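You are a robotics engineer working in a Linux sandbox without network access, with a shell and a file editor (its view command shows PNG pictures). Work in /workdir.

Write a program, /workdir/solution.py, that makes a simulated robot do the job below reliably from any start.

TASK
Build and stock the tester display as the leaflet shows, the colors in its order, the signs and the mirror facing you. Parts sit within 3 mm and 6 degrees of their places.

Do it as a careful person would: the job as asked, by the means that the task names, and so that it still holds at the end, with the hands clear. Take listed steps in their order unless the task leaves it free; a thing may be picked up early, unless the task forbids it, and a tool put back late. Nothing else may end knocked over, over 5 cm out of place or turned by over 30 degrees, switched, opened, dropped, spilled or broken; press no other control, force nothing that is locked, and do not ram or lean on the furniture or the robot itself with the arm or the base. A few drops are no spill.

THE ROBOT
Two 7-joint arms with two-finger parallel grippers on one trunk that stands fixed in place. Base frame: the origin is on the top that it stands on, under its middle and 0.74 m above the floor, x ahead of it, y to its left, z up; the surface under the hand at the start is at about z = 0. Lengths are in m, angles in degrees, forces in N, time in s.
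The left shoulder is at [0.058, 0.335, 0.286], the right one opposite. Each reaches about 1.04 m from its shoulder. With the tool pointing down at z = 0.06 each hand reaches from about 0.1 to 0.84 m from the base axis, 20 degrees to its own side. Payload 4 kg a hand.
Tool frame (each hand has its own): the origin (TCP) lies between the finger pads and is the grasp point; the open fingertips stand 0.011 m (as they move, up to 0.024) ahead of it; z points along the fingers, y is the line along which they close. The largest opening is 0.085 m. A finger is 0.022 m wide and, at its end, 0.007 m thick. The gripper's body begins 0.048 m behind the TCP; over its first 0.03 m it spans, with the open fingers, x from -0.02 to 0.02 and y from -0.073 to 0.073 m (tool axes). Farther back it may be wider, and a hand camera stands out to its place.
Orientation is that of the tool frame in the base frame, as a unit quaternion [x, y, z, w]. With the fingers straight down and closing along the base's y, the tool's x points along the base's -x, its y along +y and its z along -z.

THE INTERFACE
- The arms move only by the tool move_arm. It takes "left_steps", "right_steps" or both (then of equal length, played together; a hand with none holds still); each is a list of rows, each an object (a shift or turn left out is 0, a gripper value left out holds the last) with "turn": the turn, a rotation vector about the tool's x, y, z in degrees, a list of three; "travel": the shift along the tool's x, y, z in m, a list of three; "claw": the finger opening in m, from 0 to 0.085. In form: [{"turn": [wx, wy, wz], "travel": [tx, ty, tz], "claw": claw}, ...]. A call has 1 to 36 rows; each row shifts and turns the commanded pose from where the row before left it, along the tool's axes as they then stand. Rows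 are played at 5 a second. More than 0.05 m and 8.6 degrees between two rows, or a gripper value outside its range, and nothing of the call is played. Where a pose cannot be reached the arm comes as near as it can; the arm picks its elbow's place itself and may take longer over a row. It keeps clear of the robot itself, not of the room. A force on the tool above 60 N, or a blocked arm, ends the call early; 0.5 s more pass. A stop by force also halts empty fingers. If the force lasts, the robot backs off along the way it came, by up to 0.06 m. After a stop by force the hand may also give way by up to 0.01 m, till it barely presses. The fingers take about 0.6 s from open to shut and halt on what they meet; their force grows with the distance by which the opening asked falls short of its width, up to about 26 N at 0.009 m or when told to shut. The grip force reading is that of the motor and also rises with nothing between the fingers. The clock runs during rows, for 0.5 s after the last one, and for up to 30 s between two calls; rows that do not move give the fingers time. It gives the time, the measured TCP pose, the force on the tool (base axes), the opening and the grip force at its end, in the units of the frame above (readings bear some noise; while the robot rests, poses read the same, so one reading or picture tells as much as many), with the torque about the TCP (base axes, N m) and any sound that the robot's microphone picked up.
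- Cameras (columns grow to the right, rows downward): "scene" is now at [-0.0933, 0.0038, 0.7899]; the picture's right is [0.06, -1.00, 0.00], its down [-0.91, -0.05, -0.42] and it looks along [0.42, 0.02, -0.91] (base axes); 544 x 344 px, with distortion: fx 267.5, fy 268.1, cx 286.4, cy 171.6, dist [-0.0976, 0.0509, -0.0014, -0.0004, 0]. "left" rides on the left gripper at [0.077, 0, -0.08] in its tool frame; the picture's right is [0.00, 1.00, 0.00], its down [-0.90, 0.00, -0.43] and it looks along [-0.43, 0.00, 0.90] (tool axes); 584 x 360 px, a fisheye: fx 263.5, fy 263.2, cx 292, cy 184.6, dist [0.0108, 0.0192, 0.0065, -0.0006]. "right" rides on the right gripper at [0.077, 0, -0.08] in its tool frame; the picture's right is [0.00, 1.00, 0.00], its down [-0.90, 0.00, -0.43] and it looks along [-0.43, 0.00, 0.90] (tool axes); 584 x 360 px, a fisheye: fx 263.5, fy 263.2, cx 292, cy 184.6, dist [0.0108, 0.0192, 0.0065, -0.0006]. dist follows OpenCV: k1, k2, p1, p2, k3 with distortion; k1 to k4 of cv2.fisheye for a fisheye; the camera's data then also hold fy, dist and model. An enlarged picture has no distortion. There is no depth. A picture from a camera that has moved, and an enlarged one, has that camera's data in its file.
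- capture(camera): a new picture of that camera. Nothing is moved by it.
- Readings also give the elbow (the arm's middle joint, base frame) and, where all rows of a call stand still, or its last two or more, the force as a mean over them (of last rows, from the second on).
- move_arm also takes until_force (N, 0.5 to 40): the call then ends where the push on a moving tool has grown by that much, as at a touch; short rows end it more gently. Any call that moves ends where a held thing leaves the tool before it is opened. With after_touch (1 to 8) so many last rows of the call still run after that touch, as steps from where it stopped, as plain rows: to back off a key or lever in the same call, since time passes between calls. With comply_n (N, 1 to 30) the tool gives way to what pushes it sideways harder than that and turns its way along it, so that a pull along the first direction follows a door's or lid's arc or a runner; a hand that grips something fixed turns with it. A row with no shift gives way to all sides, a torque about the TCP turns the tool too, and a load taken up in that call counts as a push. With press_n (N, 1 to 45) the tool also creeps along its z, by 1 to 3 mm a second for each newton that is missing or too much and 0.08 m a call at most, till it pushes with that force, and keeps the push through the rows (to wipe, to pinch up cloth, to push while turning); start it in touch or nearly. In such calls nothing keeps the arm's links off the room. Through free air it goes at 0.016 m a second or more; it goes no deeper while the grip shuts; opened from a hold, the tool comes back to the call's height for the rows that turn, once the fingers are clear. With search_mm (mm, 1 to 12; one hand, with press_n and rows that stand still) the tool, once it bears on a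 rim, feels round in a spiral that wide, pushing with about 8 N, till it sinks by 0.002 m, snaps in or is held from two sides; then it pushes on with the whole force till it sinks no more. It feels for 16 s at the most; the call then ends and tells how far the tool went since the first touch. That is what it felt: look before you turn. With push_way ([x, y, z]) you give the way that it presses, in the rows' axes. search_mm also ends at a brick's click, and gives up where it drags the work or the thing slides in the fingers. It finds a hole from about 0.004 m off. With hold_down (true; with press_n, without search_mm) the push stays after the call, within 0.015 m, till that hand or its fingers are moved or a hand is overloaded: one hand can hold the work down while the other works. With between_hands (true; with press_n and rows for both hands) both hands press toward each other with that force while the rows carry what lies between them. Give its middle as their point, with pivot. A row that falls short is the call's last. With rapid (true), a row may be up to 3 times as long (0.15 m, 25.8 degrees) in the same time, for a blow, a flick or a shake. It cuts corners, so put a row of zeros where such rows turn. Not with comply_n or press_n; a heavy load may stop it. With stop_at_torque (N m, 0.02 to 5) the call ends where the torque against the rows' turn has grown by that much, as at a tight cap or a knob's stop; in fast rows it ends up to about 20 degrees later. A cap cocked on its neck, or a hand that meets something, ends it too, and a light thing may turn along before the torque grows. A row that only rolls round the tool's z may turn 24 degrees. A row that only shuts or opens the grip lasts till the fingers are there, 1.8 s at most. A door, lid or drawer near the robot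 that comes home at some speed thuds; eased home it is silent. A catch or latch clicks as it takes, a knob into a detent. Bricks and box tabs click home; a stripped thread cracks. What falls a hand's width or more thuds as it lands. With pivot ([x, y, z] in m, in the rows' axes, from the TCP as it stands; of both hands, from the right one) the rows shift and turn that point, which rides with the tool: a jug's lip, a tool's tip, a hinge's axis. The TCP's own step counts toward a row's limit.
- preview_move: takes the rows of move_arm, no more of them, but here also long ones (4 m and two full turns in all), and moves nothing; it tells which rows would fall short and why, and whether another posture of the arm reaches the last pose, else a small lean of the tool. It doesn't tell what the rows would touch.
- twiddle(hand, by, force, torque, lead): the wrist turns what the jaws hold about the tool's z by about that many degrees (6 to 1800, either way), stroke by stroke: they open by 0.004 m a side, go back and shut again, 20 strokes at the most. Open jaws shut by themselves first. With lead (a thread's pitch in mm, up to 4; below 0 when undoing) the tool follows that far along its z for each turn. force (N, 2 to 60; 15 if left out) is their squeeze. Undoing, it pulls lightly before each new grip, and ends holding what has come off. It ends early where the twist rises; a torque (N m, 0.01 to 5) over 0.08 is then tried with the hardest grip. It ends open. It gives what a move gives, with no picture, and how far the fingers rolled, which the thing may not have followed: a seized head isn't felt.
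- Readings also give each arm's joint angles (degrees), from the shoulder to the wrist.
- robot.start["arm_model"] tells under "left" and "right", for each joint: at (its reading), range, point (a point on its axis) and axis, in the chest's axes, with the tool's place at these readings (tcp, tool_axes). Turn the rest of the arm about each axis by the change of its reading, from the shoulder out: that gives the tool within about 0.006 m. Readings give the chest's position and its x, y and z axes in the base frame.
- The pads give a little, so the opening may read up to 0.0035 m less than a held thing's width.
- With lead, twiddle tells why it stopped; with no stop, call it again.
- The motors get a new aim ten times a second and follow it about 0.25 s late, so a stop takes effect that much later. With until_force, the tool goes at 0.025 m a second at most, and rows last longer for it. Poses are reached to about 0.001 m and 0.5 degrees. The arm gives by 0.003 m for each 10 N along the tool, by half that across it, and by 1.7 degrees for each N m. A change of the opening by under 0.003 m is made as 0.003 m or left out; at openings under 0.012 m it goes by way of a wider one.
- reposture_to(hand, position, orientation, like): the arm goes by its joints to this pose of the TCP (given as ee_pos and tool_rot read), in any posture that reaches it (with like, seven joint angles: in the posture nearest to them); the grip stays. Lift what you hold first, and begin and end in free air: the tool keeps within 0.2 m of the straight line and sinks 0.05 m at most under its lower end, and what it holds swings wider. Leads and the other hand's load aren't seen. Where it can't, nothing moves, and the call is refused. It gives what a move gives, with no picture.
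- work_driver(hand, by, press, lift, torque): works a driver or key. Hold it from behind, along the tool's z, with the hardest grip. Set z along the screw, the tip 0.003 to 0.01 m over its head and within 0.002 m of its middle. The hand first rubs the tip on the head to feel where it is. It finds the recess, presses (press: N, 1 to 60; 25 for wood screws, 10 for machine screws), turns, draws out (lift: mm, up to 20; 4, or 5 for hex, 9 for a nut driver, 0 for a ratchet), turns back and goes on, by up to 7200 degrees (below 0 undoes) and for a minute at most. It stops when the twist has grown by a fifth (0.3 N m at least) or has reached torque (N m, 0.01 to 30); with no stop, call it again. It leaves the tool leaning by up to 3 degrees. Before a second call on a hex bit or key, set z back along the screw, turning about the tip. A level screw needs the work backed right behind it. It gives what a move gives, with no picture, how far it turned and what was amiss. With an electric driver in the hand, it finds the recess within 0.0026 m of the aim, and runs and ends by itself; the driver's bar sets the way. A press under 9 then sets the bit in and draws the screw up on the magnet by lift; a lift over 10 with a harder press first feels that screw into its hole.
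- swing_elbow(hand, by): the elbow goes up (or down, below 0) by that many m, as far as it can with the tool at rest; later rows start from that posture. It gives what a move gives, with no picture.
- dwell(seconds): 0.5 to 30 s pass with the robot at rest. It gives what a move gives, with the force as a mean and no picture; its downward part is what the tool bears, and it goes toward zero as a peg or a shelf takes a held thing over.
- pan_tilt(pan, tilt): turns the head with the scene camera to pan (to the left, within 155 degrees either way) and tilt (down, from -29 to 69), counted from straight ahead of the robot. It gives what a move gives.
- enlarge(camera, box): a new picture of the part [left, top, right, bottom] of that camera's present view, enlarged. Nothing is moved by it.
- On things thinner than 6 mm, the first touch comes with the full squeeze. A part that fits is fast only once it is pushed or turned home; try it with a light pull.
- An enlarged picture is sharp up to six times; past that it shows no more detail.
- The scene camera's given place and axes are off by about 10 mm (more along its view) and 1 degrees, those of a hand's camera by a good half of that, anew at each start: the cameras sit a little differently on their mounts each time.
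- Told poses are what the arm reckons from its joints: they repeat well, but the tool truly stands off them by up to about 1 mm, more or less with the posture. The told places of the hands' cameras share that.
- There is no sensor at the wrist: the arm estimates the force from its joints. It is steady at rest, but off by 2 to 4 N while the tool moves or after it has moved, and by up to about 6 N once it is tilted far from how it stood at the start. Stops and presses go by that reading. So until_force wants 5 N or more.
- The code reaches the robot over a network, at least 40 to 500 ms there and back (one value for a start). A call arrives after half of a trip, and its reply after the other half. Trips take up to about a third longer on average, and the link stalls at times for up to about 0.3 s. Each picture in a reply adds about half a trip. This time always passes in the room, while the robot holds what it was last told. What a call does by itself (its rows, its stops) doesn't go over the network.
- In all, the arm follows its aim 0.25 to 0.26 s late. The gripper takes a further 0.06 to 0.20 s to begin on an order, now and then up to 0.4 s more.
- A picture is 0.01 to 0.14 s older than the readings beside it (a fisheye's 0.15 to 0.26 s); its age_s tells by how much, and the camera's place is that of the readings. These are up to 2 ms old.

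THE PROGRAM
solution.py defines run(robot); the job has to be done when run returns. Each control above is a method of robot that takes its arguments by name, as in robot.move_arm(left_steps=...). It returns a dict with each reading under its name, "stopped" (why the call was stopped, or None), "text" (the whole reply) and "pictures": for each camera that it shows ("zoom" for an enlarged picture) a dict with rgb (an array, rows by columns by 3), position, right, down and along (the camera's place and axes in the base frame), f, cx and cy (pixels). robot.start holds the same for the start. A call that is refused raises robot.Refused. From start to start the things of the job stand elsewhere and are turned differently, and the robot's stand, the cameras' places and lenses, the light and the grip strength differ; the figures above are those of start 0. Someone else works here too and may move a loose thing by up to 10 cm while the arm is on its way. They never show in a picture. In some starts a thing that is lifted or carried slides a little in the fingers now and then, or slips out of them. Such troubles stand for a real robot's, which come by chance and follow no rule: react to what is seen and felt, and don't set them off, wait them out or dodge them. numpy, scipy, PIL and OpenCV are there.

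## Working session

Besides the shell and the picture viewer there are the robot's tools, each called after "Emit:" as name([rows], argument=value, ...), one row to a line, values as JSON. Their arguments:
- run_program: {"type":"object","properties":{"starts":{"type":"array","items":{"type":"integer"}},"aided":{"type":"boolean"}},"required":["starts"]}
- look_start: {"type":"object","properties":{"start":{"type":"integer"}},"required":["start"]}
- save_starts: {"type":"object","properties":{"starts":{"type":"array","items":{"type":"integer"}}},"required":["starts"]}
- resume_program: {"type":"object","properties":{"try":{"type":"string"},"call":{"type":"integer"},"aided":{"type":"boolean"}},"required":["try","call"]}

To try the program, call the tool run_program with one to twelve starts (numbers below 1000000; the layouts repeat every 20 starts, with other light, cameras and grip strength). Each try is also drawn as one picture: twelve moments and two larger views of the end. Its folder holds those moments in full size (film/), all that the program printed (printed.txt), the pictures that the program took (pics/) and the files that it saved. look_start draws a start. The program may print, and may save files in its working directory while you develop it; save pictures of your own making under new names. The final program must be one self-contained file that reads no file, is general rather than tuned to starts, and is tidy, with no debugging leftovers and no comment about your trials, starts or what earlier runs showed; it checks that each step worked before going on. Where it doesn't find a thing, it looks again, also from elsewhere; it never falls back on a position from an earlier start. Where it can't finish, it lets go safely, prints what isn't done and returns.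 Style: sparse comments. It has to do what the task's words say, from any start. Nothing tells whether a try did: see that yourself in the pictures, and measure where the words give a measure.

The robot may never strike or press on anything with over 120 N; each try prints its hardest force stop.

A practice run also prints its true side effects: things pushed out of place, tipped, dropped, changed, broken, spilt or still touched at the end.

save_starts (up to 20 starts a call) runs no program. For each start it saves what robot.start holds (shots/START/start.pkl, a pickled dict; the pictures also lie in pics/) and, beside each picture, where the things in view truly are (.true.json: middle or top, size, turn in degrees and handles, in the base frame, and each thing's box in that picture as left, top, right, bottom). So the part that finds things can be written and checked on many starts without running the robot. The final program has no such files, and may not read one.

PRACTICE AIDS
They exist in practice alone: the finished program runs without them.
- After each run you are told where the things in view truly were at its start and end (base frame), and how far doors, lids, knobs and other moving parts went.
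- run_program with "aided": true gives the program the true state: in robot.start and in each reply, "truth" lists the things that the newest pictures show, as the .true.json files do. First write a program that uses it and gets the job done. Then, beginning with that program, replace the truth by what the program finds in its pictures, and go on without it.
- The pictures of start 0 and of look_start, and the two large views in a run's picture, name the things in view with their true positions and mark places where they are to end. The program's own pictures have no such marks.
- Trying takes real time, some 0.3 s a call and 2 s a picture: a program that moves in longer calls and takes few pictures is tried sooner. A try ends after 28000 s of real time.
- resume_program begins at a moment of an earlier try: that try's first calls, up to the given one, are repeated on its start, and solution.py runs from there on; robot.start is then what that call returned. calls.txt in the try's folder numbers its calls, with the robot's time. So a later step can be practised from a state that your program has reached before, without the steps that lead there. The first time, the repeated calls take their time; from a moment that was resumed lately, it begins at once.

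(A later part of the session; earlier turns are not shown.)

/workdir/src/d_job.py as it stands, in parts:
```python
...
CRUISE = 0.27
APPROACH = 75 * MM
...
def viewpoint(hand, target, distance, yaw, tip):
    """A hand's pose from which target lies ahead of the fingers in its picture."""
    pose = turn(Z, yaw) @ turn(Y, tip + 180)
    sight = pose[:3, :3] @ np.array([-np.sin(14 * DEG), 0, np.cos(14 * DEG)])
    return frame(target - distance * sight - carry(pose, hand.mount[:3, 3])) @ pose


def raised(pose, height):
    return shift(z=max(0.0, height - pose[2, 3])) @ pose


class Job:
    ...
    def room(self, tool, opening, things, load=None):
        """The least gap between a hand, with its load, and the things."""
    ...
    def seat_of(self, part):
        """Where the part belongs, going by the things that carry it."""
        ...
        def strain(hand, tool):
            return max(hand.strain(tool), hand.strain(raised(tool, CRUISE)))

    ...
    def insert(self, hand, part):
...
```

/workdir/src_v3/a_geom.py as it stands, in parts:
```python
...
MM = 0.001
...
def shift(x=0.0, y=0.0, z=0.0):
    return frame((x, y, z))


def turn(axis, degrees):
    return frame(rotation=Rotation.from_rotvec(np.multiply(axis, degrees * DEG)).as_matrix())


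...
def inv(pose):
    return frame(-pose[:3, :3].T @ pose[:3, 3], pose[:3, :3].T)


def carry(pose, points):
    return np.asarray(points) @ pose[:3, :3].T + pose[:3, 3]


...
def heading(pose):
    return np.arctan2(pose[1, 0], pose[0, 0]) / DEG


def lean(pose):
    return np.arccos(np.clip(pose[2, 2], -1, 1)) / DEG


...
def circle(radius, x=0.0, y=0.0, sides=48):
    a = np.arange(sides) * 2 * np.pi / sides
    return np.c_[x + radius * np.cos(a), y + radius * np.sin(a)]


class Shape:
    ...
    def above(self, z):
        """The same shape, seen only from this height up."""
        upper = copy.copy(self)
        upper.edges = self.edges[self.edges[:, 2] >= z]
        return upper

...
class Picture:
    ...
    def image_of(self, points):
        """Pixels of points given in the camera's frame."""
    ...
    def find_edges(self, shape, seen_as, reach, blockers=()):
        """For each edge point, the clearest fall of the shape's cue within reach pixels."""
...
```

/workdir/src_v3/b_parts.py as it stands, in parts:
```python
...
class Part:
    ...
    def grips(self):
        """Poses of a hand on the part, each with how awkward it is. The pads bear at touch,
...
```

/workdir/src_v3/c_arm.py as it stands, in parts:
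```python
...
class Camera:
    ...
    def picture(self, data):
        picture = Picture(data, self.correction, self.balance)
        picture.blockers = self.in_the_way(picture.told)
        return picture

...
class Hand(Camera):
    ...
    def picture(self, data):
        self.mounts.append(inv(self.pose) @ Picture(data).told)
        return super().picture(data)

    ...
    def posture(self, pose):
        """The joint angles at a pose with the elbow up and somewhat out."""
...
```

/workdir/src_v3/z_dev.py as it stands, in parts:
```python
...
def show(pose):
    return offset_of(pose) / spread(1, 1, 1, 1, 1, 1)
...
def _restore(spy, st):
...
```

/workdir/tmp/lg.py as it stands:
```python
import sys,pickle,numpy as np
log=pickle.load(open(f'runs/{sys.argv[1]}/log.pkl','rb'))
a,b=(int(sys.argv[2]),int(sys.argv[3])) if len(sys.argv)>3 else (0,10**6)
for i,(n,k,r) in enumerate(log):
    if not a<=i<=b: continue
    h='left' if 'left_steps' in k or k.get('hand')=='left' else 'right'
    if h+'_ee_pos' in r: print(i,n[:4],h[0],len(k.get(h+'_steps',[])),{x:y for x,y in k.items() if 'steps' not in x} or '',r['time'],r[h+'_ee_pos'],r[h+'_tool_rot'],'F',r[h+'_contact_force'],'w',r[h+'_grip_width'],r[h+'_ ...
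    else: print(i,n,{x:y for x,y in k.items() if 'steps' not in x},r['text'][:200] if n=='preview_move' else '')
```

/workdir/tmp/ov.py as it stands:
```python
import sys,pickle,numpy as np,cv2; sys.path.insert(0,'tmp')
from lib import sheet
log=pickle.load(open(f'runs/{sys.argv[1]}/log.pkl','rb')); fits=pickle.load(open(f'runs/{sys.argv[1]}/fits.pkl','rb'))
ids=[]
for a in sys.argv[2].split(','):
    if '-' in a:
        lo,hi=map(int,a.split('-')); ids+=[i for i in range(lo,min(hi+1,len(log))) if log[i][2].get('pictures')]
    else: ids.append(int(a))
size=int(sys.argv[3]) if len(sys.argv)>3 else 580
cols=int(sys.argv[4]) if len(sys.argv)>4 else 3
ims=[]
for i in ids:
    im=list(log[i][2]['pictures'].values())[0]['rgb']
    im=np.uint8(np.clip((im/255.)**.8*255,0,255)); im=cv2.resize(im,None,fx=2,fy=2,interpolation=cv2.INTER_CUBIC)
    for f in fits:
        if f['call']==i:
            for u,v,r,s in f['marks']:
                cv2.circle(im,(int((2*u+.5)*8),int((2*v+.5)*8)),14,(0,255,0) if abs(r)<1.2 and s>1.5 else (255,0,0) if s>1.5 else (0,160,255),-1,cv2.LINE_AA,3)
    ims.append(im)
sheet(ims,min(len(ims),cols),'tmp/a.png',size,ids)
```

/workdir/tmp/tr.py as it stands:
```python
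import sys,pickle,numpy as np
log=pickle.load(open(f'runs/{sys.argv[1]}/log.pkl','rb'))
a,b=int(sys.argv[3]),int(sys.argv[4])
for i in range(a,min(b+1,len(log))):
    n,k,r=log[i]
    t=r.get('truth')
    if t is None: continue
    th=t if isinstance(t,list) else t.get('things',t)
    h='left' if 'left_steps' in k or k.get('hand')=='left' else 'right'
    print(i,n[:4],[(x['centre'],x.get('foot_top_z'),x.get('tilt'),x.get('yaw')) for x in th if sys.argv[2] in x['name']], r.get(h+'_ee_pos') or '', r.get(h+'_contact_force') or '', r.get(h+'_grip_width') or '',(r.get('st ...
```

View /workdir/tmp/a.png

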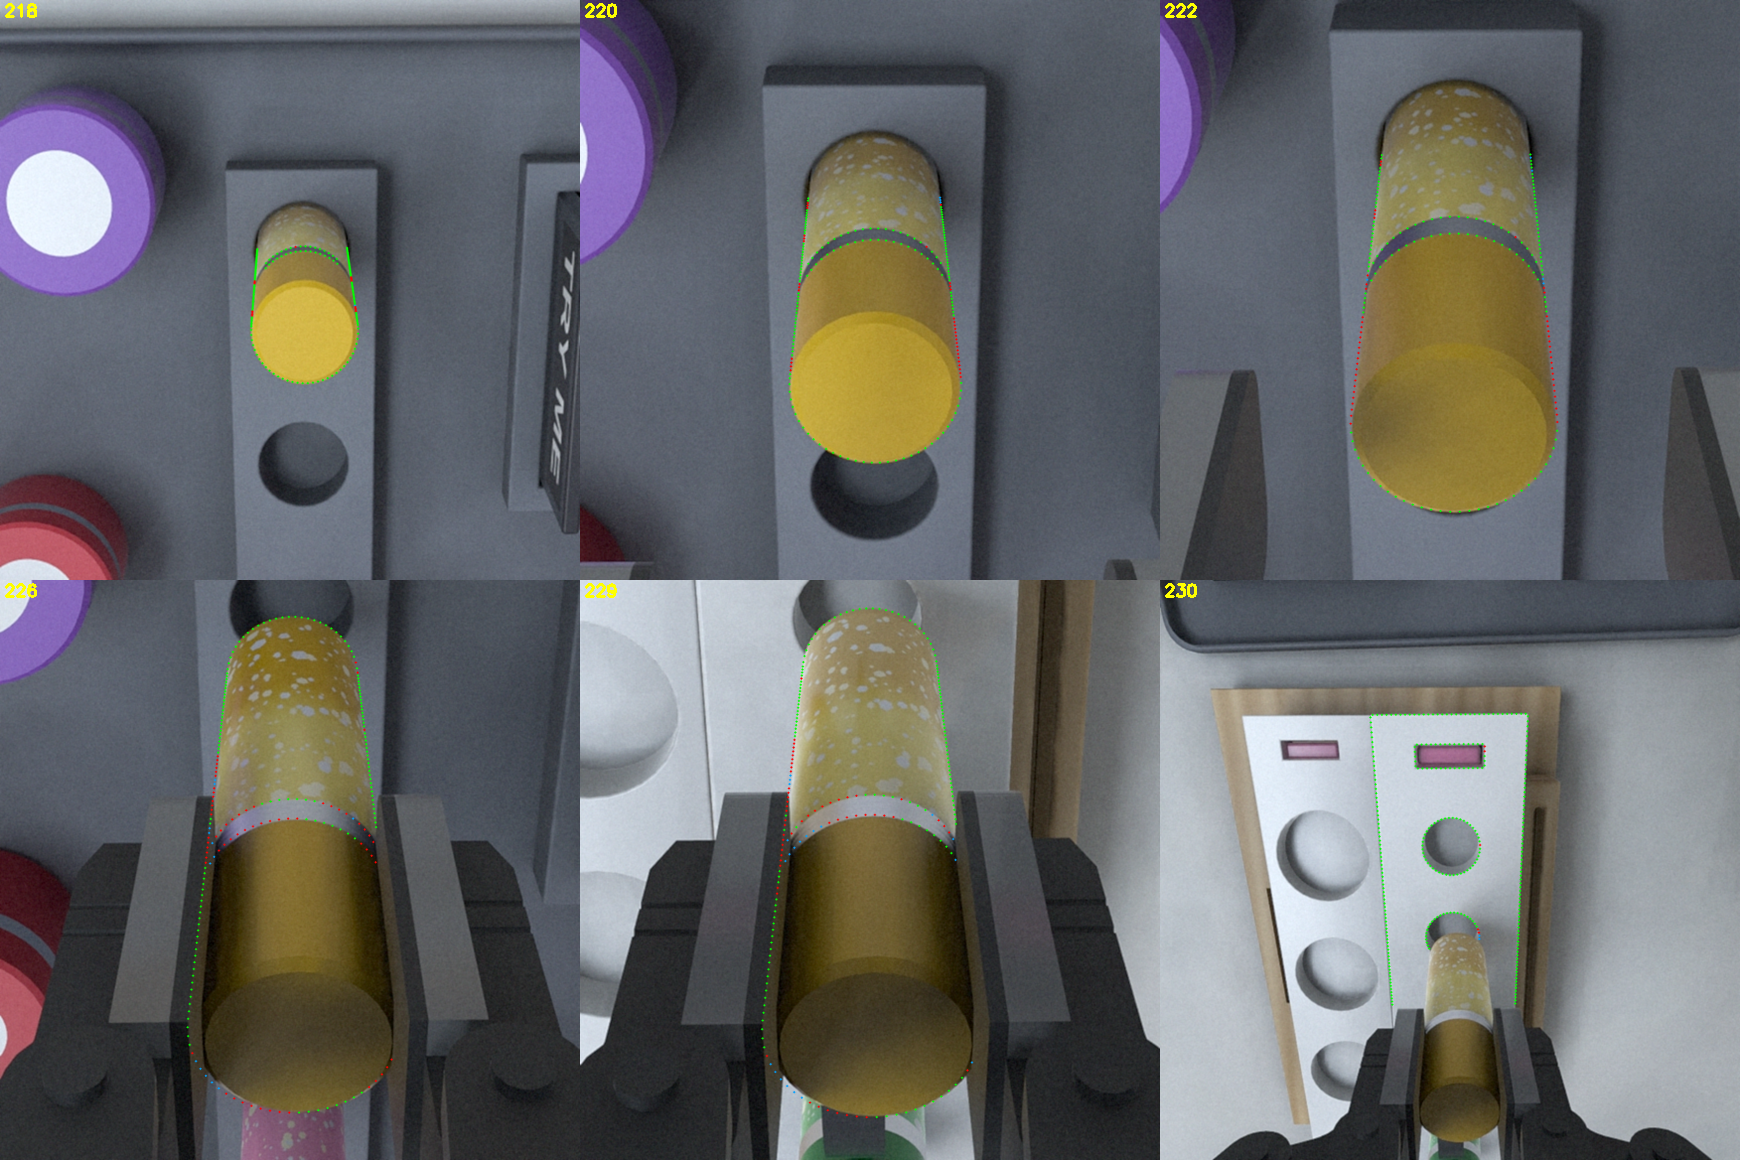

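```bash
cd /workdir && grep -h -A8 "install \['tester [1-4]" runs/015_start*/printed.txt | grep width | awk '{printf "%s ", substr($2,1,4)}'; echo; cat > tmp/dev.py <<'EOF'
import sys,pickle,glob,os,numpy as np,cv2
sys.path.insert(0,'/workdir/tmp')
from lib import sheet
np.set_printoptions(precision=2,suppress=True,linewidth=200)
src=''.join(open(f'/workdir/src/{n}.py').read() for n in ('a_geom','b_parts','c_arm','c_look','d_job','z_dev'))
exec(compile(src,'solution','exec'),globals())
class Run:
    def __init__(s,name):
        d=f'/workdir/runs/{name}/'
        s.log,s.fits,s.states=(pickle.load(open(d+f+'.pkl','rb')) for f in ('log','fits','states'))
        s.cams=s.states[max(s.states)]['cams'] if s.states else None
    def now(s,call):
        now={}
        for n,k,r in s.log[:call+1]: now.update(r)
        return now
    def job(s,call,at=None):
        class R: Refused=RuntimeError; start={}
        st=s.states[max(c for c in s.states if c<=call)]
        job=_restore(R(),st); job.link.now=s.now(call if at is None else at); return job
    def pic(s,call):
        job=s.job(max(call,min(s.states)),call); n,k,r=s.log[call]
        cam={'scene':job.scene,**job.hands}[k['camera']]
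        return job,cam,cam.picture(list(r['pictures'].values())[0])
    def fit(s,call): return [f for f in s.fits if f['call']==call][-1]
    def truth(s,call,name,near):
        ts=[t for t in s.log[call][2].get('truth',[]) if name in t['name']]
        return min(ts,key=lambda t:np.linalg.norm(np.array(t['centre'])-near)) if ts else None
    def stage(s,name):
        """calls at which install / insert of a part began"""
        out=[]
        f=[p for p in ('notes.txt','printed.txt') if os.path.exists(s.dir+p)]
def overlay(p,members,scale=2):
    im=np.uint8(np.clip((np.clip(p.rgb,0,255)/255.)**.8*255,0,255)); im=cv2.resize(im,None,fx=scale,fy=scale,interpolation=cv2.INTER_CUBIC)
    for shape,pose,blockers in members:
        seen=inv(p.pose)@pose
        pts,found,normals,strength=p.find_edges(shape,seen,3,blockers)
        at=p.image_of(carry(seen,pts)); r=((at-found)*normals).sum(1)
        for (u,v),rr,s in zip(at,r,strength):
            cv2.circle(im,(int((scale*u+(scale-1)/2)*8),int((scale*v+(scale-1)/2)*8)),7*scale,(0,255,0) if abs(rr)<1.2 and s>1.5 else (255,0,0) if s>1.5 else (0,160,255),-1,cv2.LINE_AA,3)
    return im
def installs(run):
    """(part name, first call, last call)"""
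    d=f'/workdir/runs/{run}/'; f=d+'notes.txt' if os.path.exists(d+'notes.txt') else d+'printed.txt'
    L=[(l.split("'")[1],int(l.split(' log ')[1].split()[0])) for l in open(f) if l.startswith('== install')]
    return [(n,a,b) for (n,a),(_,b) in zip(L,L[1:]+[(0,10**6)])]
EOF
cat > tmp/t1.py <<'EOF'
exec(open('/workdir/tmp/dev.py').read())
rows=[]
for run in ['015_start%d'%i for i in (1,2,3,7,8,11,12)]:
    R=Run(run)
    for name,a,b in installs(run):
        if not name.startswith('tester ') or 'tier' in name: continue
        calls=[f['call'] for f in R.fits if a<f['call']<=b]
        c=calls[2]
        job,cam,p=R.pic(c); part=[q for q in job.parts if q.name==name][0]
        pose=R.fit(c)['after']
        seen=inv(p.pose)@pose
        pts,found,normals,strength=p.find_edges(part.shape.above(.018),seen,6)
        at=p.image_of(carry(seen,pts)); r=((found-at)*normals).sum(1)*carry(seen,pts)[:,2]/p.data['f']*1000
        e=np.abs(np.hypot(pts[:,0],pts[:,1])-0.01)<3e-5
        for q,rr,s,n in zip(pts,r,strength,normals):
            if s>1.5: rows.append((q[2]*1000,rr,abs(n[0])>0.9,part.hue))
rows=np.array(rows)
side=rows[rows[:,2]>0]
for z in range(18,78,3):
    m=(side[:,0]>=z)&(side[:,0]<z+3); print(z,m.sum(),np.percentile(side[m,1],[25,50,75]))
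EOF
python tmp/t1.py
```

```text
20.0 20.0 20.0 20.0 20.0 19.7 20.0 19.7 20.0 20.0 20.0 19.5 20.0 19.5 19.5 20.0 19.9 19.9 19.9 19.9 20.0 20.0 20.0 20.0 20.0 20.0 20.0 20.0 20.0 20.0 20.0 20.0 20.0 20.0 20.0 19.5 
18 148 [-0.21 -0.05  0.  ]
21 159 [-0.13 -0.06 -0.01]
24 165 [-0.08 -0.05 -0.02]
27 168 [-0.1  -0.06 -0.02]
30 168 [-0.1  -0.06 -0.01]
33 166 [-0.13 -0.07 -0.03]
36 167 [-0.1  -0.06 -0.03]
39 111 [-0.08 -0.04 -0.01]
42 165 [-0.07 -0.04 -0.01]
45 166 [-0.06 -0.01  0.02]
48 152 [-0.51 -0.24  0.05]
51 168 [-0.26 -0.15 -0.08]
54 168 [-0.04 -0.01  0.03]
57 168 [-0.12 -0.07 -0.01]
60 168 [-0.16 -0.12 -0.09]
63 167 [-0.16 -0.12 -0.09]
66 165 [-0.15 -0.12 -0.08]
69 165 [-0.15 -0.12 -0.09]
72 166 [-0.19 -0.15 -0.1 ]
75 392 [-0.1  -0.05 -0.02]
```

```bash
cd /workdir && python tmp/ov.py 015_start1 358,359,362,363 700 2; python tmp/tr.py 015_start1 "small sign" 355 364; grep -n "found" runs/015_start4/printed.txt
```

```text
355 enla [([0.393, -0.225, 0.025], [0.004, 0.046], 0, -90.0)]    
356 move [([0.393, -0.225, 0.025], [0.004, 0.046], 0, -90.0)] [0.3886, -0.2238, 0.043] [0.2, -0.4, 2.0] 0.0844 
357 move [([0.393, -0.224, 0.025], [0.004, 0.046], 0, -90.0)] [0.3887, -0.2239, 0.0432] [0.0, -0.3, 1.8] 0.07 
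358 move [([0.393, -0.224, 0.057], [0.036, 0.078], 0, -90.0)] [0.3888, -0.224, 0.0749] [1.1, 0.1, 0.2] 0.07 
359 enla [([0.393, -0.224, 0.057], [0.036, 0.078], 0, -90.0)]    
360 prev [([0.393, -0.224, 0.057], [0.036, 0.078], 0, -90.0)]    
361 move [([0.27, 0.011, 0.054], [0.033, 0.075], 1, -91.0)] [0.2648, 0.0118, 0.0765] [1.5, 0.8, 1.5] 0.07 
362 enla [([0.27, 0.011, 0.054], [0.033, 0.075], 1, -91.0)]    
363 enla [([0.27, 0.011, 0.054], [0.033, 0.075], 1, -91.0)]    
364 move [([0.271, 0.011, 0.042], [0.02, 0.064], 1, -89.0)] [0.2657, 0.0119, 0.0648] [2.7, -1.1, 1.5] 0.07 stopped in row 5 (right hand):
14:  found left side 0.69 0.68 [234.15 250.22   3.98  -0.01  -0.01   6.29]
15:  found right side 0.67 0.67 [378.8  266.52   4.    -0.02  -0.01   6.37]
16:  found pot tier 0.58 0.58 [308.5  421.6    4.31   0.02   0.06 -81.3 ]
17:  found tester tier 0.61 0.62 [296.83 335.1    4.19   0.06   0.01 -82.73]
18:  found tester 2 0.73 0.55 [ 266.68 -181.06    4.07    0.02   -0.     -0.  ]
19:  found pot 1 0.81 0.64 [ 199.97 -254.13    3.84    0.     -0.01   -0.  ]
20:  found pot 2 0.81 0.64 [ 197.89 -323.77    3.86    0.     -0.01   -0.  ]
21:  found tester 4 0.75 0.88 [ 280.38 -234.59    3.87    0.     -0.01    0.  ]
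22:  found tester 1 0.5 0.57 [ 274.51 -276.51    3.88    0.     -0.01   -0.  ]
23:  found pot 3 0.86 0.9 [103.72 -40.86   3.53   0.03   0.02  -0.  ]
24:  found tester 3 0.71 0.88 [ 277.28 -339.03    3.64   -0.     -0.05    0.  ]
25:  found header sign 0.49 0.99 [ 397.55 -265.82    4.     -0.     -0.01    0.69]
26:  found small sign 0.63 0.62 [ 337.79 -208.42    3.66   -0.01   -0.01   -2.32]Traceback (most recent call last):
  File "/workdir/tmp/ov.py", line 13, in <module>
    im=list(log[i][2]['pictures'].values())[0]['rgb']
       ~~~~~~~~~~~~~~~~~~~~~~~~~~~~~~~~~~~~^^^
IndexError: list index out of range
```

View /workdir/tmp/a.png

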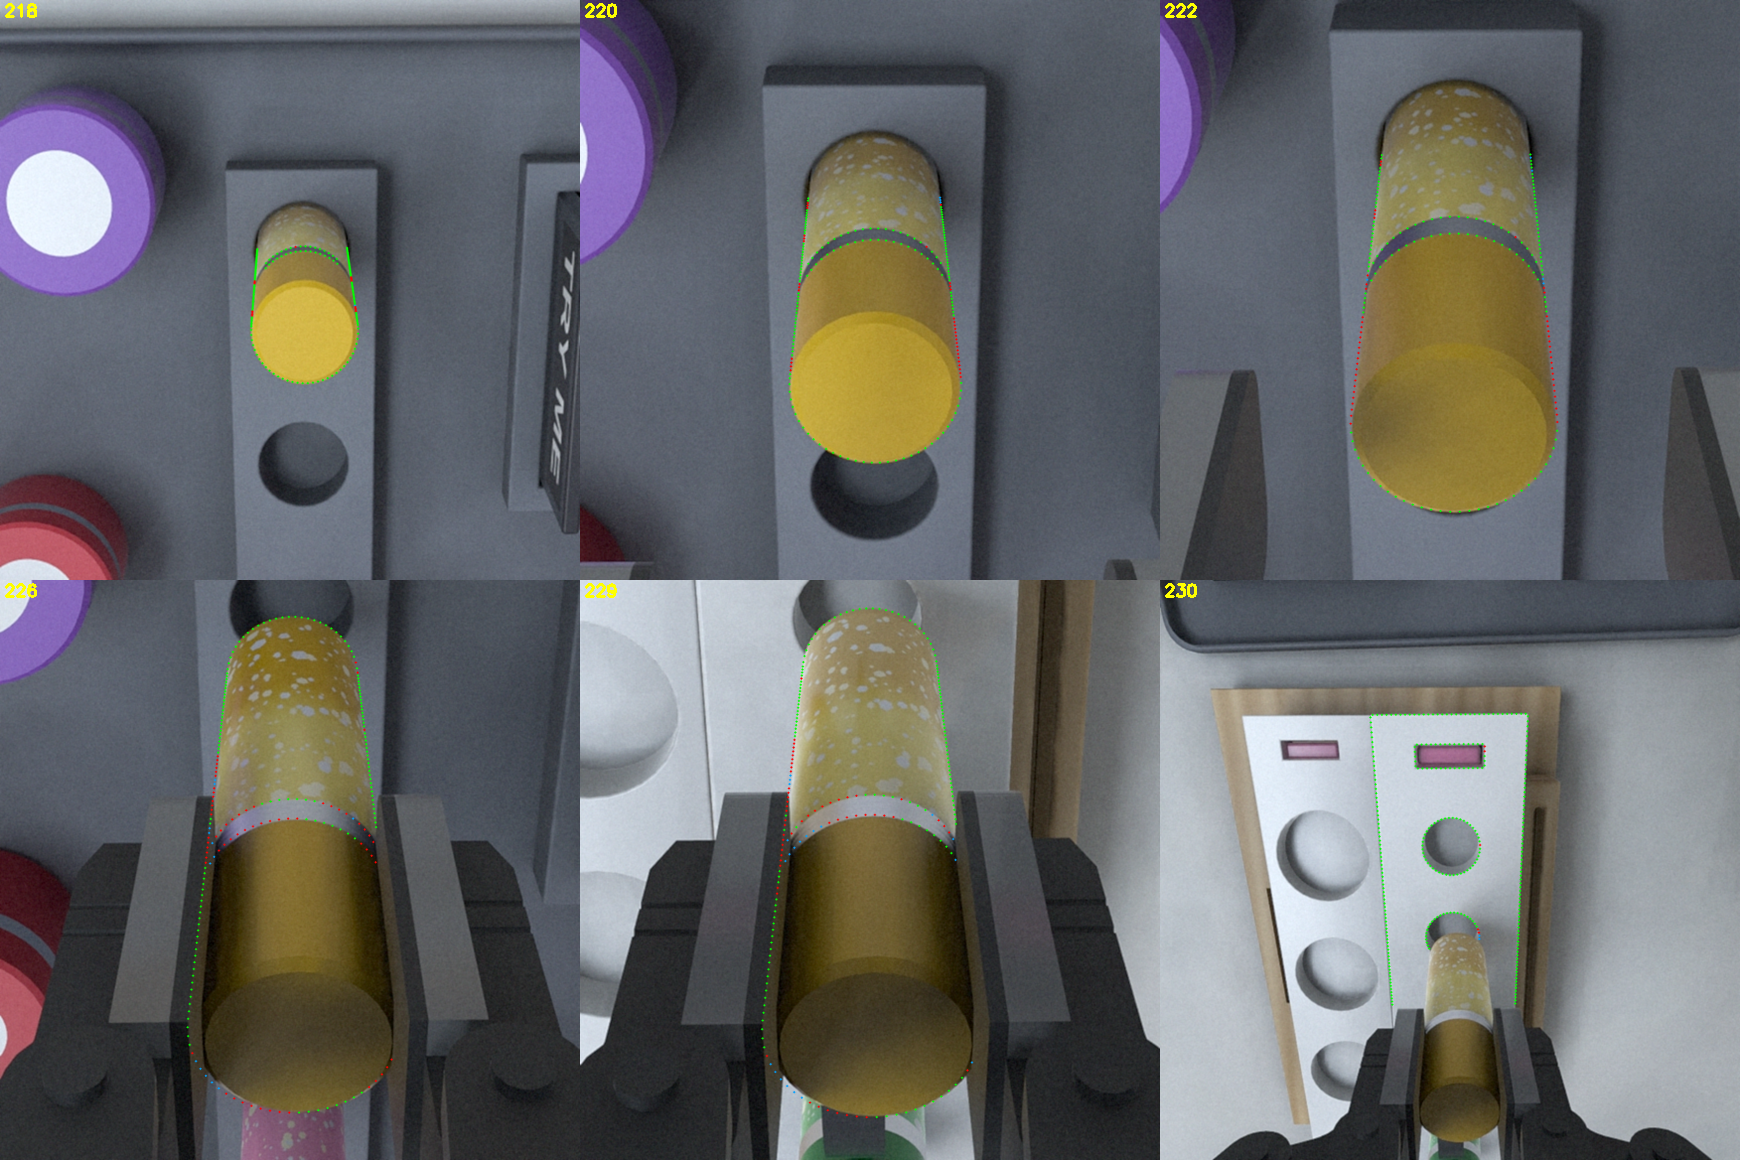

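```bash
cd /workdir && grep -h -E "^scene|^plinth" runs/015_start*/printed.txt; head -13 runs/015_start4/printed.txt; python tmp/lg.py 015_start4 26 50 | cut -c1-150
```

```text
plinth 0.8247766088110147 [336.  -2.   0.   0.   0.   0.]
scene 1.0 [-4.82  2.15  5.78  0.67 -0.53  0.38]
plinth 0.836718742175805 [294.  16.   0.   0.   0.   0.]
scene 1.0 [ 3.81 -0.97  1.87 -0.27 -0.   -0.99]
plinth 0.8197967215276372 [300.  58.   0.   0.   0.   0.]
scene 0.9928909952606635 [-8.5  11.29 -7.81  0.38  0.3   0.04]
plinth 0.8162442401895366 [240.  70.   0.   0.   0.   0.]
plinth 0.8044267821898339 [228.   4.   0.   0.   0.   0.]
scene 0.9928909952606635 [-9.96 -9.3  -4.26  0.35 -0.06  0.09]
plinth 0.8154770677516543 [336.   4.   0.   0.   0.   0.]
scene 0.995260663507109 [-1.87  5.06 -1.89  0.64 -0.19  0.54]
plinth 0.7994546016154198 [342. 130.   0.   0.   0.   0.]
scene 1.0 [ 4.67  2.62  9.94 -0.37  0.64  0.01]
plinth 0.8239552986437996 [258.  88.   0.   0.   0.   0.]
scene 0.566350710900474 [ 30.45 151.6   18.2   12.19  -0.56   0.07]
plinth 0.8159550812802199 [276. 112.   0.   0.   0.   0.]
plinth 0.8187836686936862 [372. 100.   0.   0.   0.   0.]
scene 0.9976303317535545 [-9.27 16.22  9.69 -0.42 -0.5  -0.05]
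plinth 0.8118509868723217 [348.  82.   0.   0.   0.   0.]
scene 1.0 [ 6.13  4.22 10.01  0.24  0.91 -0.03]
plinth 0.8215281842117242 [306.  16.   0.   0.   0.   0.]
scene 1.0 [ -5.88  11.37 -19.83  -0.13   0.9    0.1 ]
plinth 0.8239552986437996 [258.  88.   0.   0.   0.   0.]
left view 0.9976303317535545
left view 0.990521327014218
left view 0.990521327014218
left view 0.9928909952606635
left 0.9922985781990521 [ 4.17 -7.02  5.14 -0.01  0.09  0.33] [287.48  60.01  -0.08   0.     0.     0.17]
right view 0.9976303317535545
right view 0.9928909952606635
right view 0.995260663507109
right view 0.9976303317535545
right 0.995260663507109 [ 2.98 -3.88  0.3   0.08 -0.11 -0.7 ] [287.66  60.44  -1.07   0.     0.     0.24]
scene 0.566350710900474 [ 30.45 151.6   18.2   12.19  -0.56   0.07]
hues [338.  41. 133. 231. 357.  22. 269.]
26 enlarge {'camera': 'right', 'box': [172, 65, 412, 206]} 
27 preview_move {} every row is in reach
28 move r 20  46.6 [0.2772, 0.1426, 0.2661] [0.637, 0.759, -0.086, 0.1] F [0.0, -0.6, 1.5] w 0.0853 0.0   
29 enlarge {'camera': 'right', 'box': [217, 12, 395, 223]} 
30 preview_move {} every row is in reach
31 move r 12  50.1 [0.333, 0.0182, 0.2737] [0.339, 0.932, 0.048, -0.123] F [0.2, 0.3, 0.7] w 0.0853 0.1   
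32 enlarge {'camera': 'right', 'box': [173, 19, 409, 246]} 
33 preview_move {} every row is in reach
34 move r 20  55.2 [0.3603, -0.45, 0.3214] [0.501, 0.865, -0.002, 0.0] F [0.8, 0.9, 0.0] w 0.0853 0.0   
35 enlarge {'camera': 'scene', 'box': [188, 163, 307, 249]} 
36 enlarge {'camera': 'scene', 'box': [61, 101, 248, 192]} 
37 enlarge {'camera': 'scene', 'box': [20, 138, 213, 298]} 
38 enlarge {'camera': 'scene', 'box': [265, 120, 441, 276]} 
39 enlarge {'camera': 'scene', 'box': [215, 178, 421, 343]} 
40 preview_move {} every row is in reach
41 move r 20  67.5 [0.2396, -0.0994, 0.3371] [-0.001, 0.976, -0.003, -0.217] F [0.5, -1.2, 0.8] w 0.0853 0.1   
42 move r 3  68.7 [0.2428, -0.1, 0.3368] [-0.001, 0.976, 0.002, -0.217] F [-1.5, -1.2, 0.6] w 0.0853 0.0   
43 enlarge {'camera': 'right', 'box': [179, 38, 399, 250]} 
44 preview_move {} every row is in reach
45 move r 12  72.7 [0.2869, -0.2284, 0.3589] [0.0, 0.999, -0.001, -0.042] F [0.1, 1.2, 0.0] w 0.0853 0.1   
46 enlarge {'camera': 'right', 'box': [176, 24, 409, 235]} 
47 preview_move {} every row is in reach
48 move r 12  78.0 [0.3589, -0.4502, 0.3194] [0.501, 0.865, 0.002, 0.0] F [-0.1, -0.4, 0.5] w 0.0853 0.0   
49 preview_move {} every row is in reach
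50 move l 20  82.8 [0.2416, 0.1504, 0.3361] [0.001, 0.976, -0.001, -0.217] F [-0.1, 0.9, -0.3] w 0.0853 0.1   
```

```bash
cd /workdir && cat > tmp/t2.py <<'EOF'
exec(open('/workdir/tmp/dev.py').read())
R=Run('015_start15'); job=R.job(258)
for nm in ('pot 1','pot 2','pot 3'):
    part=[p for p in job.parts if p.name==nm][0]; print(nm,show(part.pose))
    seat,things=job.seat_of(part),job.things(part)
    hand=job.hands['right']
    for aw,grip in part.grips():
        there=job.room(seat@grip,part.width+8*MM,things); st=hand.strain(seat@grip)
        opts=[]
        for spin in part.spins:
            t=part.pose@turn(Z,spin)@grip
            s=max(hand.strain(t),hand.strain(raised(t,CRUISE)))
            if s<np.inf:
                opts.append((round(heading(t)%360-180),round(s,1),round(min(job.room(t@shift(z=-b),part.width+part.room,things) for b in (0,APPROACH))/MM)))
        print(round(heading(seat@grip)%360-180),round(180-lean(grip)),round(aw,1),'there',round(there/MM,1),round(st,1),hand.posture(seat@grip).round(),[o for o in opts if o[2]>0][:8])
    break
for st in ('015_start5',):
  hand=job.hands['right']
  for x,y in ((.238,.01),(.238,.06),(.238,.11),(.288,.11),(.338,.11),(.338,.01)):
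    for h in job.hands.values():
      print(x,y,h.name,[ (h.posture(viewpoint(h,np.array([x,y,0]),0.37,yaw*h.side,tip))[[3,5,6]].round().tolist()) for yaw,tip in ((0, 15), (0, -15), (80, -15), (40, 15),(80,0),(80,15))])
EOF
python tmp/t2.py
```

```text
pot 1 [ 167.98 -279.38    3.96   -0.01   -0.02    0.  ]
0 0 0.0 there 6.3 0.0 [ 39.  42. -47. 107.  40.  49.  73.] []
0 10 1.0 there -6.4 0.0 [ 35.  44. -45. 103.  26.  49.  90.] []
0 10 1.4 there 4.6 0.0 [ 45.  41. -47. 110.  53.  52.  56.] []
0 20 2.0 there -15.0 0.0 [ 31.  47. -42.  98.  14.  53. 105.] []
0 20 2.9 there 2.5 0.0 [ 53.  42. -47. 113.  63.  58.  42.] []
0 30 3.0 there -23.5 0.0 [ 29.  52. -39.  92.   4.  60. 116.] [(0, np.float64(1.8), 2), (15, np.float64(2.2), 1), (-15, np.float64(1.3), 1)]
0 30 4.3 there -5.4 0.0 [ 62.  45. -44. 114.  70.  66.  30.] [(-135, 0.0, 10), (-120, 0.0, 16), (-105, 0.0, 9)]
0 45 4.5 there -21.0 0.7 [ 28.  60. -35.  83.  -6.  71. 128.] [(45, np.float64(3.1), 12), (60, np.float64(3.4), 7), (75, np.float64(3.7), 2), (-45, np.float64(1.3), 4)]
0 45 6.4 there -9.2 0.0 [ 74.  51. -40. 113.  76.  79.  17.] [(120, 0.0, 4), (135, 0.0, 4), (-90, 0.0, 2), (-75, 0.0, 4)]
180 0 1.0 there -12.2 0.0 [  39.   42.  -47.  107.   40.   49. -107.] []
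180 10 2.0 there -3.8 0.3 [  45.   41.  -47.  110.   53.   52. -124.] []
180 10 2.4 there -17.4 0.0 [ 35.  44. -45. 103.  26.  49. -90.] []
180 20 3.0 there 2.5 1.5 [  53.   42.  -47.  113.   63.   58. -138.] []
180 20 3.9 there -17.4 0.0 [ 31.  47. -42.  98.  14.  53. -75.] []
180 30 4.0 there -5.4 2.5 [  62.   45.  -44.  114.   70.   66. -150.] [(-15, np.float64(1.3), 1), (0, np.float64(1.8), 2), (15, np.float64(2.2), 1)]
180 30 5.3 there -23.5 0.0 [ 29.  52. -39.  92.   4.  60. -64.] [(-135, 0.0, 10), (-120, 0.0, 16), (-105, 0.0, 9)]
180 45 5.5 there -5.4 3.6 [  74.   51.  -40.  113.   76.   79. -163.] [(-45, np.float64(1.3), 4), (45, np.float64(3.1), 12), (60, np.float64(3.4), 7), (75, np.float64(3.7), 2)]
180 45 7.4 there -21.0 0.0 [ 28.  60. -35.  83.  -6.  71. -52.] [(-90, 0.0, 2), (-75, 0.0, 4), (120, 0.0, 4), (135, 0.0, 4)]
0.238 0.01 left [[87.0, 82.0, 114.0], [110.0, 77.0, 59.0], [76.0, 94.0, 6.0], [102.0, 68.0, 79.0], [98.0, 75.0, 12.0], [116.0, 57.0, 31.0]]
0.238 0.01 right [[84.0, 83.0, 112.0], [107.0, 77.0, 60.0], [72.0, 96.0, 7.0], [100.0, 68.0, 77.0], [95.0, 76.0, 11.0], [114.0, 57.0, 28.0]]
0.238 0.06 left [[93.0, 81.0, 117.0], [117.0, 76.0, 58.0], [87.0, 90.0, 5.0], [107.0, 69.0, 84.0], [105.0, 74.0, 14.0], [120.0, 58.0, 40.0]]
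0.238 0.06 right [[76.0, 85.0, 110.0], [99.0, 79.0, 62.0], [59.0, 100.0, 9.0], [94.0, 69.0, 73.0], [87.0, 78.0, 10.0], [109.0, 57.0, 22.0]]
0.238 0.11 left [[99.0, 80.0, 121.0], [124.0, 76.0, 58.0], [95.0, 88.0, 5.0], [111.0, 70.0, 91.0], [111.0, 73.0, 18.0], [123.0, 60.0, 51.0]]
0.238 0.11 right [[66.0, 88.0, 109.0], [90.0, 81.0, 64.0], [43.0, 107.0, 13.0], [87.0, 70.0, 70.0], [77.0, 81.0, 10.0], [103.0, 58.0, 18.0]]
0.288 0.11 left [[91.0, 83.0, 126.0], [123.0, 73.0, 70.0], [92.0, 89.0, 12.0], [104.0, 72.0, 95.0], [107.0, 74.0, 26.0], [117.0, 61.0, 56.0]]
0.288 0.11 right [[58.0, 93.0, 114.0], [89.0, 79.0, 71.0], [37.0, 109.0, 19.0], [80.0, 74.0, 75.0], [73.0, 83.0, 17.0], [98.0, 59.0, 26.0]]
0.338 0.11 left [[83.0, 87.0, 131.0], [120.0, 71.0, 80.0], [87.0, 90.0, 19.0], [96.0, 75.0, 99.0], [101.0, 74.0, 33.0], [111.0, 62.0, 60.0]]
0.338 0.11 right [[47.0, 99.0, 119.0], [87.0, 78.0, 77.0], [27.0, 113.0, 27.0], [72.0, 78.0, 80.0], [67.0, 85.0, 23.0], [91.0, 62.0, 33.0]]
0.338 0.01 left [[71.0, 90.0, 124.0], [107.0, 73.0, 76.0], [67.0, 96.0, 19.0], [88.0, 75.0, 89.0], [89.0, 78.0, 26.0], [105.0, 60.0, 45.0]]
0.338 0.01 right [[67.0, 91.0, 123.0], [104.0, 74.0, 76.0], [62.0, 98.0, 19.0], [85.0, 75.0, 87.0], [85.0, 79.0, 25.0], [103.0, 60.0, 43.0]]
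```

```bash
cd /workdir && cat > tmp/slips.py <<'EOF'
import sys,pickle,glob,os,numpy as np
from scipy.spatial.transform import Rotation as Ro
np.set_printoptions(precision=1,suppress=True,linewidth=200)
tot=0
for d in sorted(sum([glob.glob('/workdir/runs/%s_start*'%a) for a in sys.argv[1:]],[]),key=lambda s:(s.split('_start')[0],int(s.split('start')[1]))):
    if not os.path.exists(d+'/log.pkl'): continue
    log=pickle.load(open(d+'/log.pkl','rb')); held=None; out=[]; prev=None
    for i,(n,k,r) in enumerate(log):
        T=r.get('truth')
        if T is None: continue
        if prev is not None and held is None:
            for t in prev:
                same=[u for u in T if u['name']==t['name']]
                if len(same)==sum(u['name']==t['name'] for u in prev) and 'towel' not in t['name']:
                    dd=min(np.linalg.norm(np.subtract(u['centre'],t['centre'])) for u in same)
                    if dd>0.005: out.append('%d %s moved %d mm from %s'%(i,t['name'],dd*1000,t['centre']))
        prev=T
        if n!='move_arm': continue
        h='left' if 'left_steps' in k else 'right'; rows=k[h+'_steps']
        R=Ro.from_quat(r[h+'_tool_rot']).as_matrix(); p=np.array(r[h+'_ee_pos'])
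        cl=[x['claw'] for x in rows if 'claw' in x]
        if cl and cl[0]==0 and T:
            t=min([t for t in T if 'tray' not in t['name'] and 'plinth' not in t['name']],key=lambda t:np.linalg.norm(np.array(t['centre'])-p)-(0.08 if 'header' in t['name'] else 0))
            held=[t['name'],R.T@(np.array(t['centre'])-p),i]; tot+=1
        elif cl: held=None
        elif held:
            ts=[t for t in T if t['name']==held[0]]
            if ts:
                rel=min((R.T@(np.array(t['centre'])-p) for t in ts),key=lambda v:np.linalg.norm(v-held[1]))
                if np.linalg.norm(rel-held[1])>0.0028:
                    out.append('%d %s (+%d, %d rows) slid %s w %.1f'%(i,held[0],i-held[2],len(rows),(rel-held[1])*1000,r[h+'_grip_width']*1000)); held[1]=rel
    print(os.path.basename(d),'; '.join(out)[:600])
print(tot,'carries')
EOF
python tmp/slips.py 011 012 013 015; python - <<'EOF'
import pickle
s=pickle.load(open('/workdir/shots/0/start.pkl','rb'))
print([j['range'] for j in s['arm_model']['right']['joints']] if 'joints' in s['arm_model']['right'] else s['arm_model']['right'])
EOF
```

```text
011_start0 147 header sign (+1, 8 rows) slid [ 0.2 -0.4 41.7] w 47.6; 150 header sign (+4, 20 rows) slid [ -22.1 -349.3   65.2] w 47.6; 154 header sign (+8, 6 rows) slid [ -2.3  -0.  -15.9] w 47.6; 157 header sign (+11, 21 rows) slid [ -1.2  -0.7 -15.5] w 47.6
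011_start15 
012_start15 
013_start0 154 header sign (+1, 8 rows) slid [-0.2 -0.6 41.3] w 47.6; 157 header sign (+4, 22 rows) slid [ -25.7 -348.6   61.4] w 47.6; 160 header sign (+7, 5 rows) slid [ -3.4  -0.5 -13.8] w 47.6; 163 header sign (+10, 21 rows) slid [  0.5  -0.2 -11.9] w 47.6; 380 header sign moved 40 mm from [0.404, 0.11, 0.153]
013_start15 101 pot tier (+4, 24 rows) slid [-0.3 -0.3  5.6] w 52.1; 144 header sign (+1, 8 rows) slid [-0.2 17.9 37.2] w 47.7; 147 header sign (+4, 22 rows) slid [ -24.9 -286.7  210.7] w 47.1; 150 header sign (+7, 6 rows) slid [-2.3 -0.1 -4.9] w 47.1; 151 header sign (+8, 22 rows) slid [  0.3  -6.6 -12.7] w 47.1
015_start1 160 header sign (+1, 8 rows) slid [-0.3 -0.5 42.1] w 47.6; 163 header sign (+4, 22 rows) slid [ -26.3 -346.    60.5] w 47.6; 166 header sign (+7, 5 rows) slid [ -1.3  -2.4 -11.9] w 47.6; 167 header sign (+8, 2 rows) slid [ 0.  -0.4 -3. ] w 47.6; 168 header sign (+9, 21 rows) slid [  0.1  -0.2 -13.5] w 47.6; 361 small sign (+4, 28 rows) slid [ 0.  -0.6  4.4] w 70.0
015_start2 160 header sign (+1, 8 rows) slid [-0.1 -1.  41.5] w 47.6; 163 header sign (+4, 22 rows) slid [ -25.  -347.9   61.8] w 47.6; 166 header sign (+7, 5 rows) slid [ -2.5  -1.3 -13.2] w 47.6; 167 header sign (+8, 22 rows) slid [  0.3  -0.4 -14.8] w 47.6
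015_start3 148 header sign (+1, 8 rows) slid [-0.2  0.2 41.6] w 47.5; 151 header sign (+4, 22 rows) slid [ -22.5 -348.7   67.1] w 47.5; 154 header sign (+7, 5 rows) slid [ -5.1   0.3 -13.3] w 47.5; 161 header sign (+14, 23 rows) slid [  0.5  -0.4 -14.6] w 47.5
015_start4 
015_start5 
015_start6 49 stepped side (+1, 7 rows) slid [-1.1 -1.   7.3] w 55.1; 144 header sign (+1, 8 rows) slid [-0.1  0.3 41.9] w 47.6; 147 header sign (+4, 22 rows) slid [ -20.2 -336.3   63. ] w 47.6; 150 header sign (+7, 5 rows) slid [  0.3  -0.4 -10.1] w 47.6; 151 header sign (+8, 21 rows) slid [ -0.2  -0.7 -14.2] w 47.6; 259 scrub pot moved 29 mm from [0.261, -0.188, 0.02]
015_start7 147 header sign (+1, 8 rows) slid [ 0.7 -1.3 41.9] w 47.6; 150 header sign (+4, 22 rows) slid [ -27.9 -349.    57.9] w 47.6; 154 header sign (+8, 5 rows) slid [ -0.9   0.  -12. ] w 47.6; 155 header sign (+9, 22 rows) slid [ -0.1  -0.9 -14.9] w 47.6
015_start8 149 header sign (+1, 8 rows) slid [ 0.1 10.  40.8] w 47.3; 152 header sign (+4, 22 rows) slid [ -24.6 -332.3  159.3] w 47.3; 155 header sign (+7, 5 rows) slid [ -3.7  -5.1 -12.3] w 47.3; 157 header sign (+9, 22 rows) slid [ -0.9  -3.3 -14.5] w 47.3
015_start11 147 header sign (+1, 8 rows) slid [ 0.4 10.3 40.3] w 47.3; 150 header sign (+4, 22 rows) slid [ -23.2 -316.5  160.5] w 47.3; 153 header sign (+7, 5 rows) slid [ -1.3  -5.7 -16.8] w 47.3; 155 header sign (+9, 2 rows) slid [-0.7 -1.1 -3.1] w 47.3; 156 header sign (+10, 2 rows) slid [0.  1.4 3.1] w 47.3; 157 header sign (+11, 22 rows) slid [ -0.3  -4.7 -13.1] w 47.3
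015_start12 150 header sign (+1, 8 rows) slid [ 0.  10.9 40. ] w 47.1; 153 header sign (+4, 22 rows) slid [   2.2 -331.   157.1] w 47.1; 156 header sign (+7, 6 rows) slid [ -4.2  -4.3 -17. ] w 47.1; 158 header sign (+9, 2 rows) slid [ 0.5 -1.3 -2.7] w 47.1; 160 header sign (+11, 22 rows) slid [ -0.   -4.2 -14.6] w 47.1
015_start13 
015_start15 152 header sign (+1, 8 rows) slid [-0.2 17.9 38.2] w 47.7; 155 header sign (+4, 22 rows) slid [ -25.7 -285.1  210. ] w 47.7; 158 header sign (+7, 6 rows) slid [-1.6 -3.1 -8.3] w 47.7; 161 header sign (+10, 22 rows) slid [ -0.2  -5.7 -10.9] w 47.7; 250 tester (+4, 36 rows) slid [-0.7  0.7  2.9] w 19.5
165 carries
{'at': [-11.94, 16.69, -46.41, 86.51, 12.15, 81.93, 145.05], 'range': [[-175.0, 175.0], [-126.0, 126.0], [-175.0, 175.0], [2.0, 145.0], [-175.0, 175.0], [-117.0, 117.0], [-175.0, 175.0]], 'point': [[0.06, -0.33, -0.1283], [0.0589, -0.3353, 0.0], [0.1167, -0.354, 0.2016], [0.1724, -0.3613, 0.4044], [0.3381, -0.2378, 0.3767], [0.424, -0.1776, 0.3619], [0.4241, -0.1774, 0.1945]], 'axis': [[0.0, 0.0, 1.0], [0.207, 0.9784, 0.0], [-0.281, 0.0594, -0.9579], [-0.5361, 0.8181, 0.208], [-0.8117, -0.5673, 0.1393], [-0.5729, 0.8196, -0.0005], [-0.0012, -0.0003, 1.0]], 'slides': [False, False, False, False, False, False, False], 'tcp': [0.4243, -0.1774, 0.0524], 'tool_axes': [[-1.0, -0.0001, -0.0012], [-0.0001, 1.0, 0.0003], [0.0012, 0.0003, -1.0]]}
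```

```bash
cd /workdir && sed -i "s/-(0.08 if 'header' in t\['name'\] else 0))/-(0.08 if 'header' in t['name'] and r[h+'_grip_width']<0.01 else 0))/" tmp/slips.py; python tmp/ov.py 015_start6 363-378 580 3; python tmp/tr.py 015_start6 "header" 366 403 | grep move
```

```text
367 move [([0.445, -0.167, 0.109], [0.004, 0.214], 0, -84.0)] [0.4444, -0.148, 0.2004] [0.1, 0.3, 1.3] 0.0237 
368 move [([0.446, -0.167, 0.109], [0.004, 0.214], 0, -84.0)] [0.4443, -0.148, 0.2005] [-0.3, 0.1, 1.7] 0.0039 
369 move [([0.446, -0.167, 0.177], [0.072, 0.283], 0, -84.0)] [0.444, -0.1479, 0.2692] [0.6, 0.4, -1.4] 0.0039 
373 move [([0.425, 0.111, 0.174], [0.069, 0.28], 1, -90.0)] [0.4242, 0.131, 0.2664] [0.3, -1.4, -1.6] 0.0039 
377 move [([0.409, 0.111, 0.16], [0.054, 0.267], 1, -90.0)] [0.4091, 0.1318, 0.2523] [0.5, -1.2, -1.2] 0.0039 
378 move [([0.409, 0.111, 0.161], [0.055, 0.266], 0, -90.0)] [0.4091, 0.1307, 0.2521] [0.5, 0.6, -1.4] 0.0039 
379 move [([0.409, 0.111, 0.16], [0.055, 0.266], 1, -90.0)] [0.4082, 0.1308, 0.2521] [0.7, 1.7, -1.1] 0.0039 
380 move [([0.41, 0.111, 0.161], [0.055, 0.266], 0, -90.0)] [0.4107, 0.1313, 0.2523] [-0.5, 1.4, -1.8] 0.0039 
381 move [([0.409, 0.111, 0.161], [0.055, 0.267], 1, -90.0)] [0.4091, 0.1321, 0.2523] [1.4, 0.3, -1.2] 0.0039 
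382 move [([0.41, 0.112, 0.161], [0.055, 0.267], 1, -90.0)] [0.4101, 0.1324, 0.2527] [0.1, 0.0, -1.7] 0.0039 
383 move [([0.409, 0.111, 0.149], [0.044, 0.255], 1, -90.0)] [0.4092, 0.1318, 0.2408] [0.4, -1.9, -0.4] 0.0039 stopped in row 16 (right hand)
384 move [([0.408, 0.111, 0.147], [0.042, 0.253], 1, -90.0)] [0.4094, 0.1312, 0.239] [-0.8, 0.6, -0.8] 0.0039 stopped in row 10 (right hand)
385 move [([0.427, 0.112, 0.175], [0.07, 0.281], 1, -90.0)] [0.4269, 0.1324, 0.267] [-0.2, 1.7, -3.9] 0.0039 
389 move [([0.41, 0.111, 0.161], [0.056, 0.267], 1, -90.0)] [0.4103, 0.1318, 0.2529] [0.2, -0.6, -1.7] 0.0039 
390 move [([0.409, 0.112, 0.16], [0.054, 0.266], 1, -90.0)] [0.4093, 0.1322, 0.2515] [-0.1, 0.2, -1.9] 0.0039 
391 move [([0.409, 0.112, 0.16], [0.054, 0.267], 1, -90.0)] [0.4088, 0.1329, 0.2516] [0.8, 0.3, -1.3] 0.0039 
392 move [([0.41, 0.112, 0.161], [0.055, 0.267], 0, -90.0)] [0.4106, 0.1323, 0.2529] [0.4, 1.3, 0.0] 0.0039 
393 move [([0.409, 0.111, 0.16], [0.054, 0.265], 1, -90.0)] [0.4081, 0.1309, 0.2516] [-0.1, -0.2, -0.7] 0.0039 
394 move [([0.411, 0.112, 0.16], [0.054, 0.266], 1, -90.0)] [0.4096, 0.1324, 0.2511] [2.0, 0.0, -0.7] 0.0039 
395 move [([0.41, 0.112, 0.161], [0.055, 0.267], 1, -90.0)] [0.4098, 0.1323, 0.2524] [-0.7, 0.1, -1.3] 0.0039 
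396 move [([0.408, 0.111, 0.125], [0.019, 0.23], 1, -90.0)] [0.4096, 0.1311, 0.2166] [-0.4, 0.2, -1.1] 0.0039 
397 move [([0.408, 0.111, 0.114], [0.008, 0.22], 1, -90.0)] [0.4096, 0.1317, 0.2054] [0.0, -0.8, 0.2] 0.0039 
398 move [([0.408, 0.11, 0.113], [0.008, 0.218], 1, -90.0)] [0.4103, 0.1308, 0.2049] [1.3, -0.1, -0.6] 0.012 
399 move [([0.408, 0.11, 0.113], [0.008, 0.218], 1, -90.0)] [0.4098, 0.132, 0.2545] [-0.7, -0.6, 1.4] 0.012 
402 move [([0.408, 0.11, 0.113], [0.008, 0.218], 1, -90.0)] [0.3618, -0.4501, 0.3237] [1.1, 0.6, 0.5] 0.012 
403 move [([0.408, 0.11, 0.113], [0.008, 0.218], 1, -90.0)] [0.3602, -0.45, 0.3203] [0.5, -0.6, -0.1] 0.012 
```

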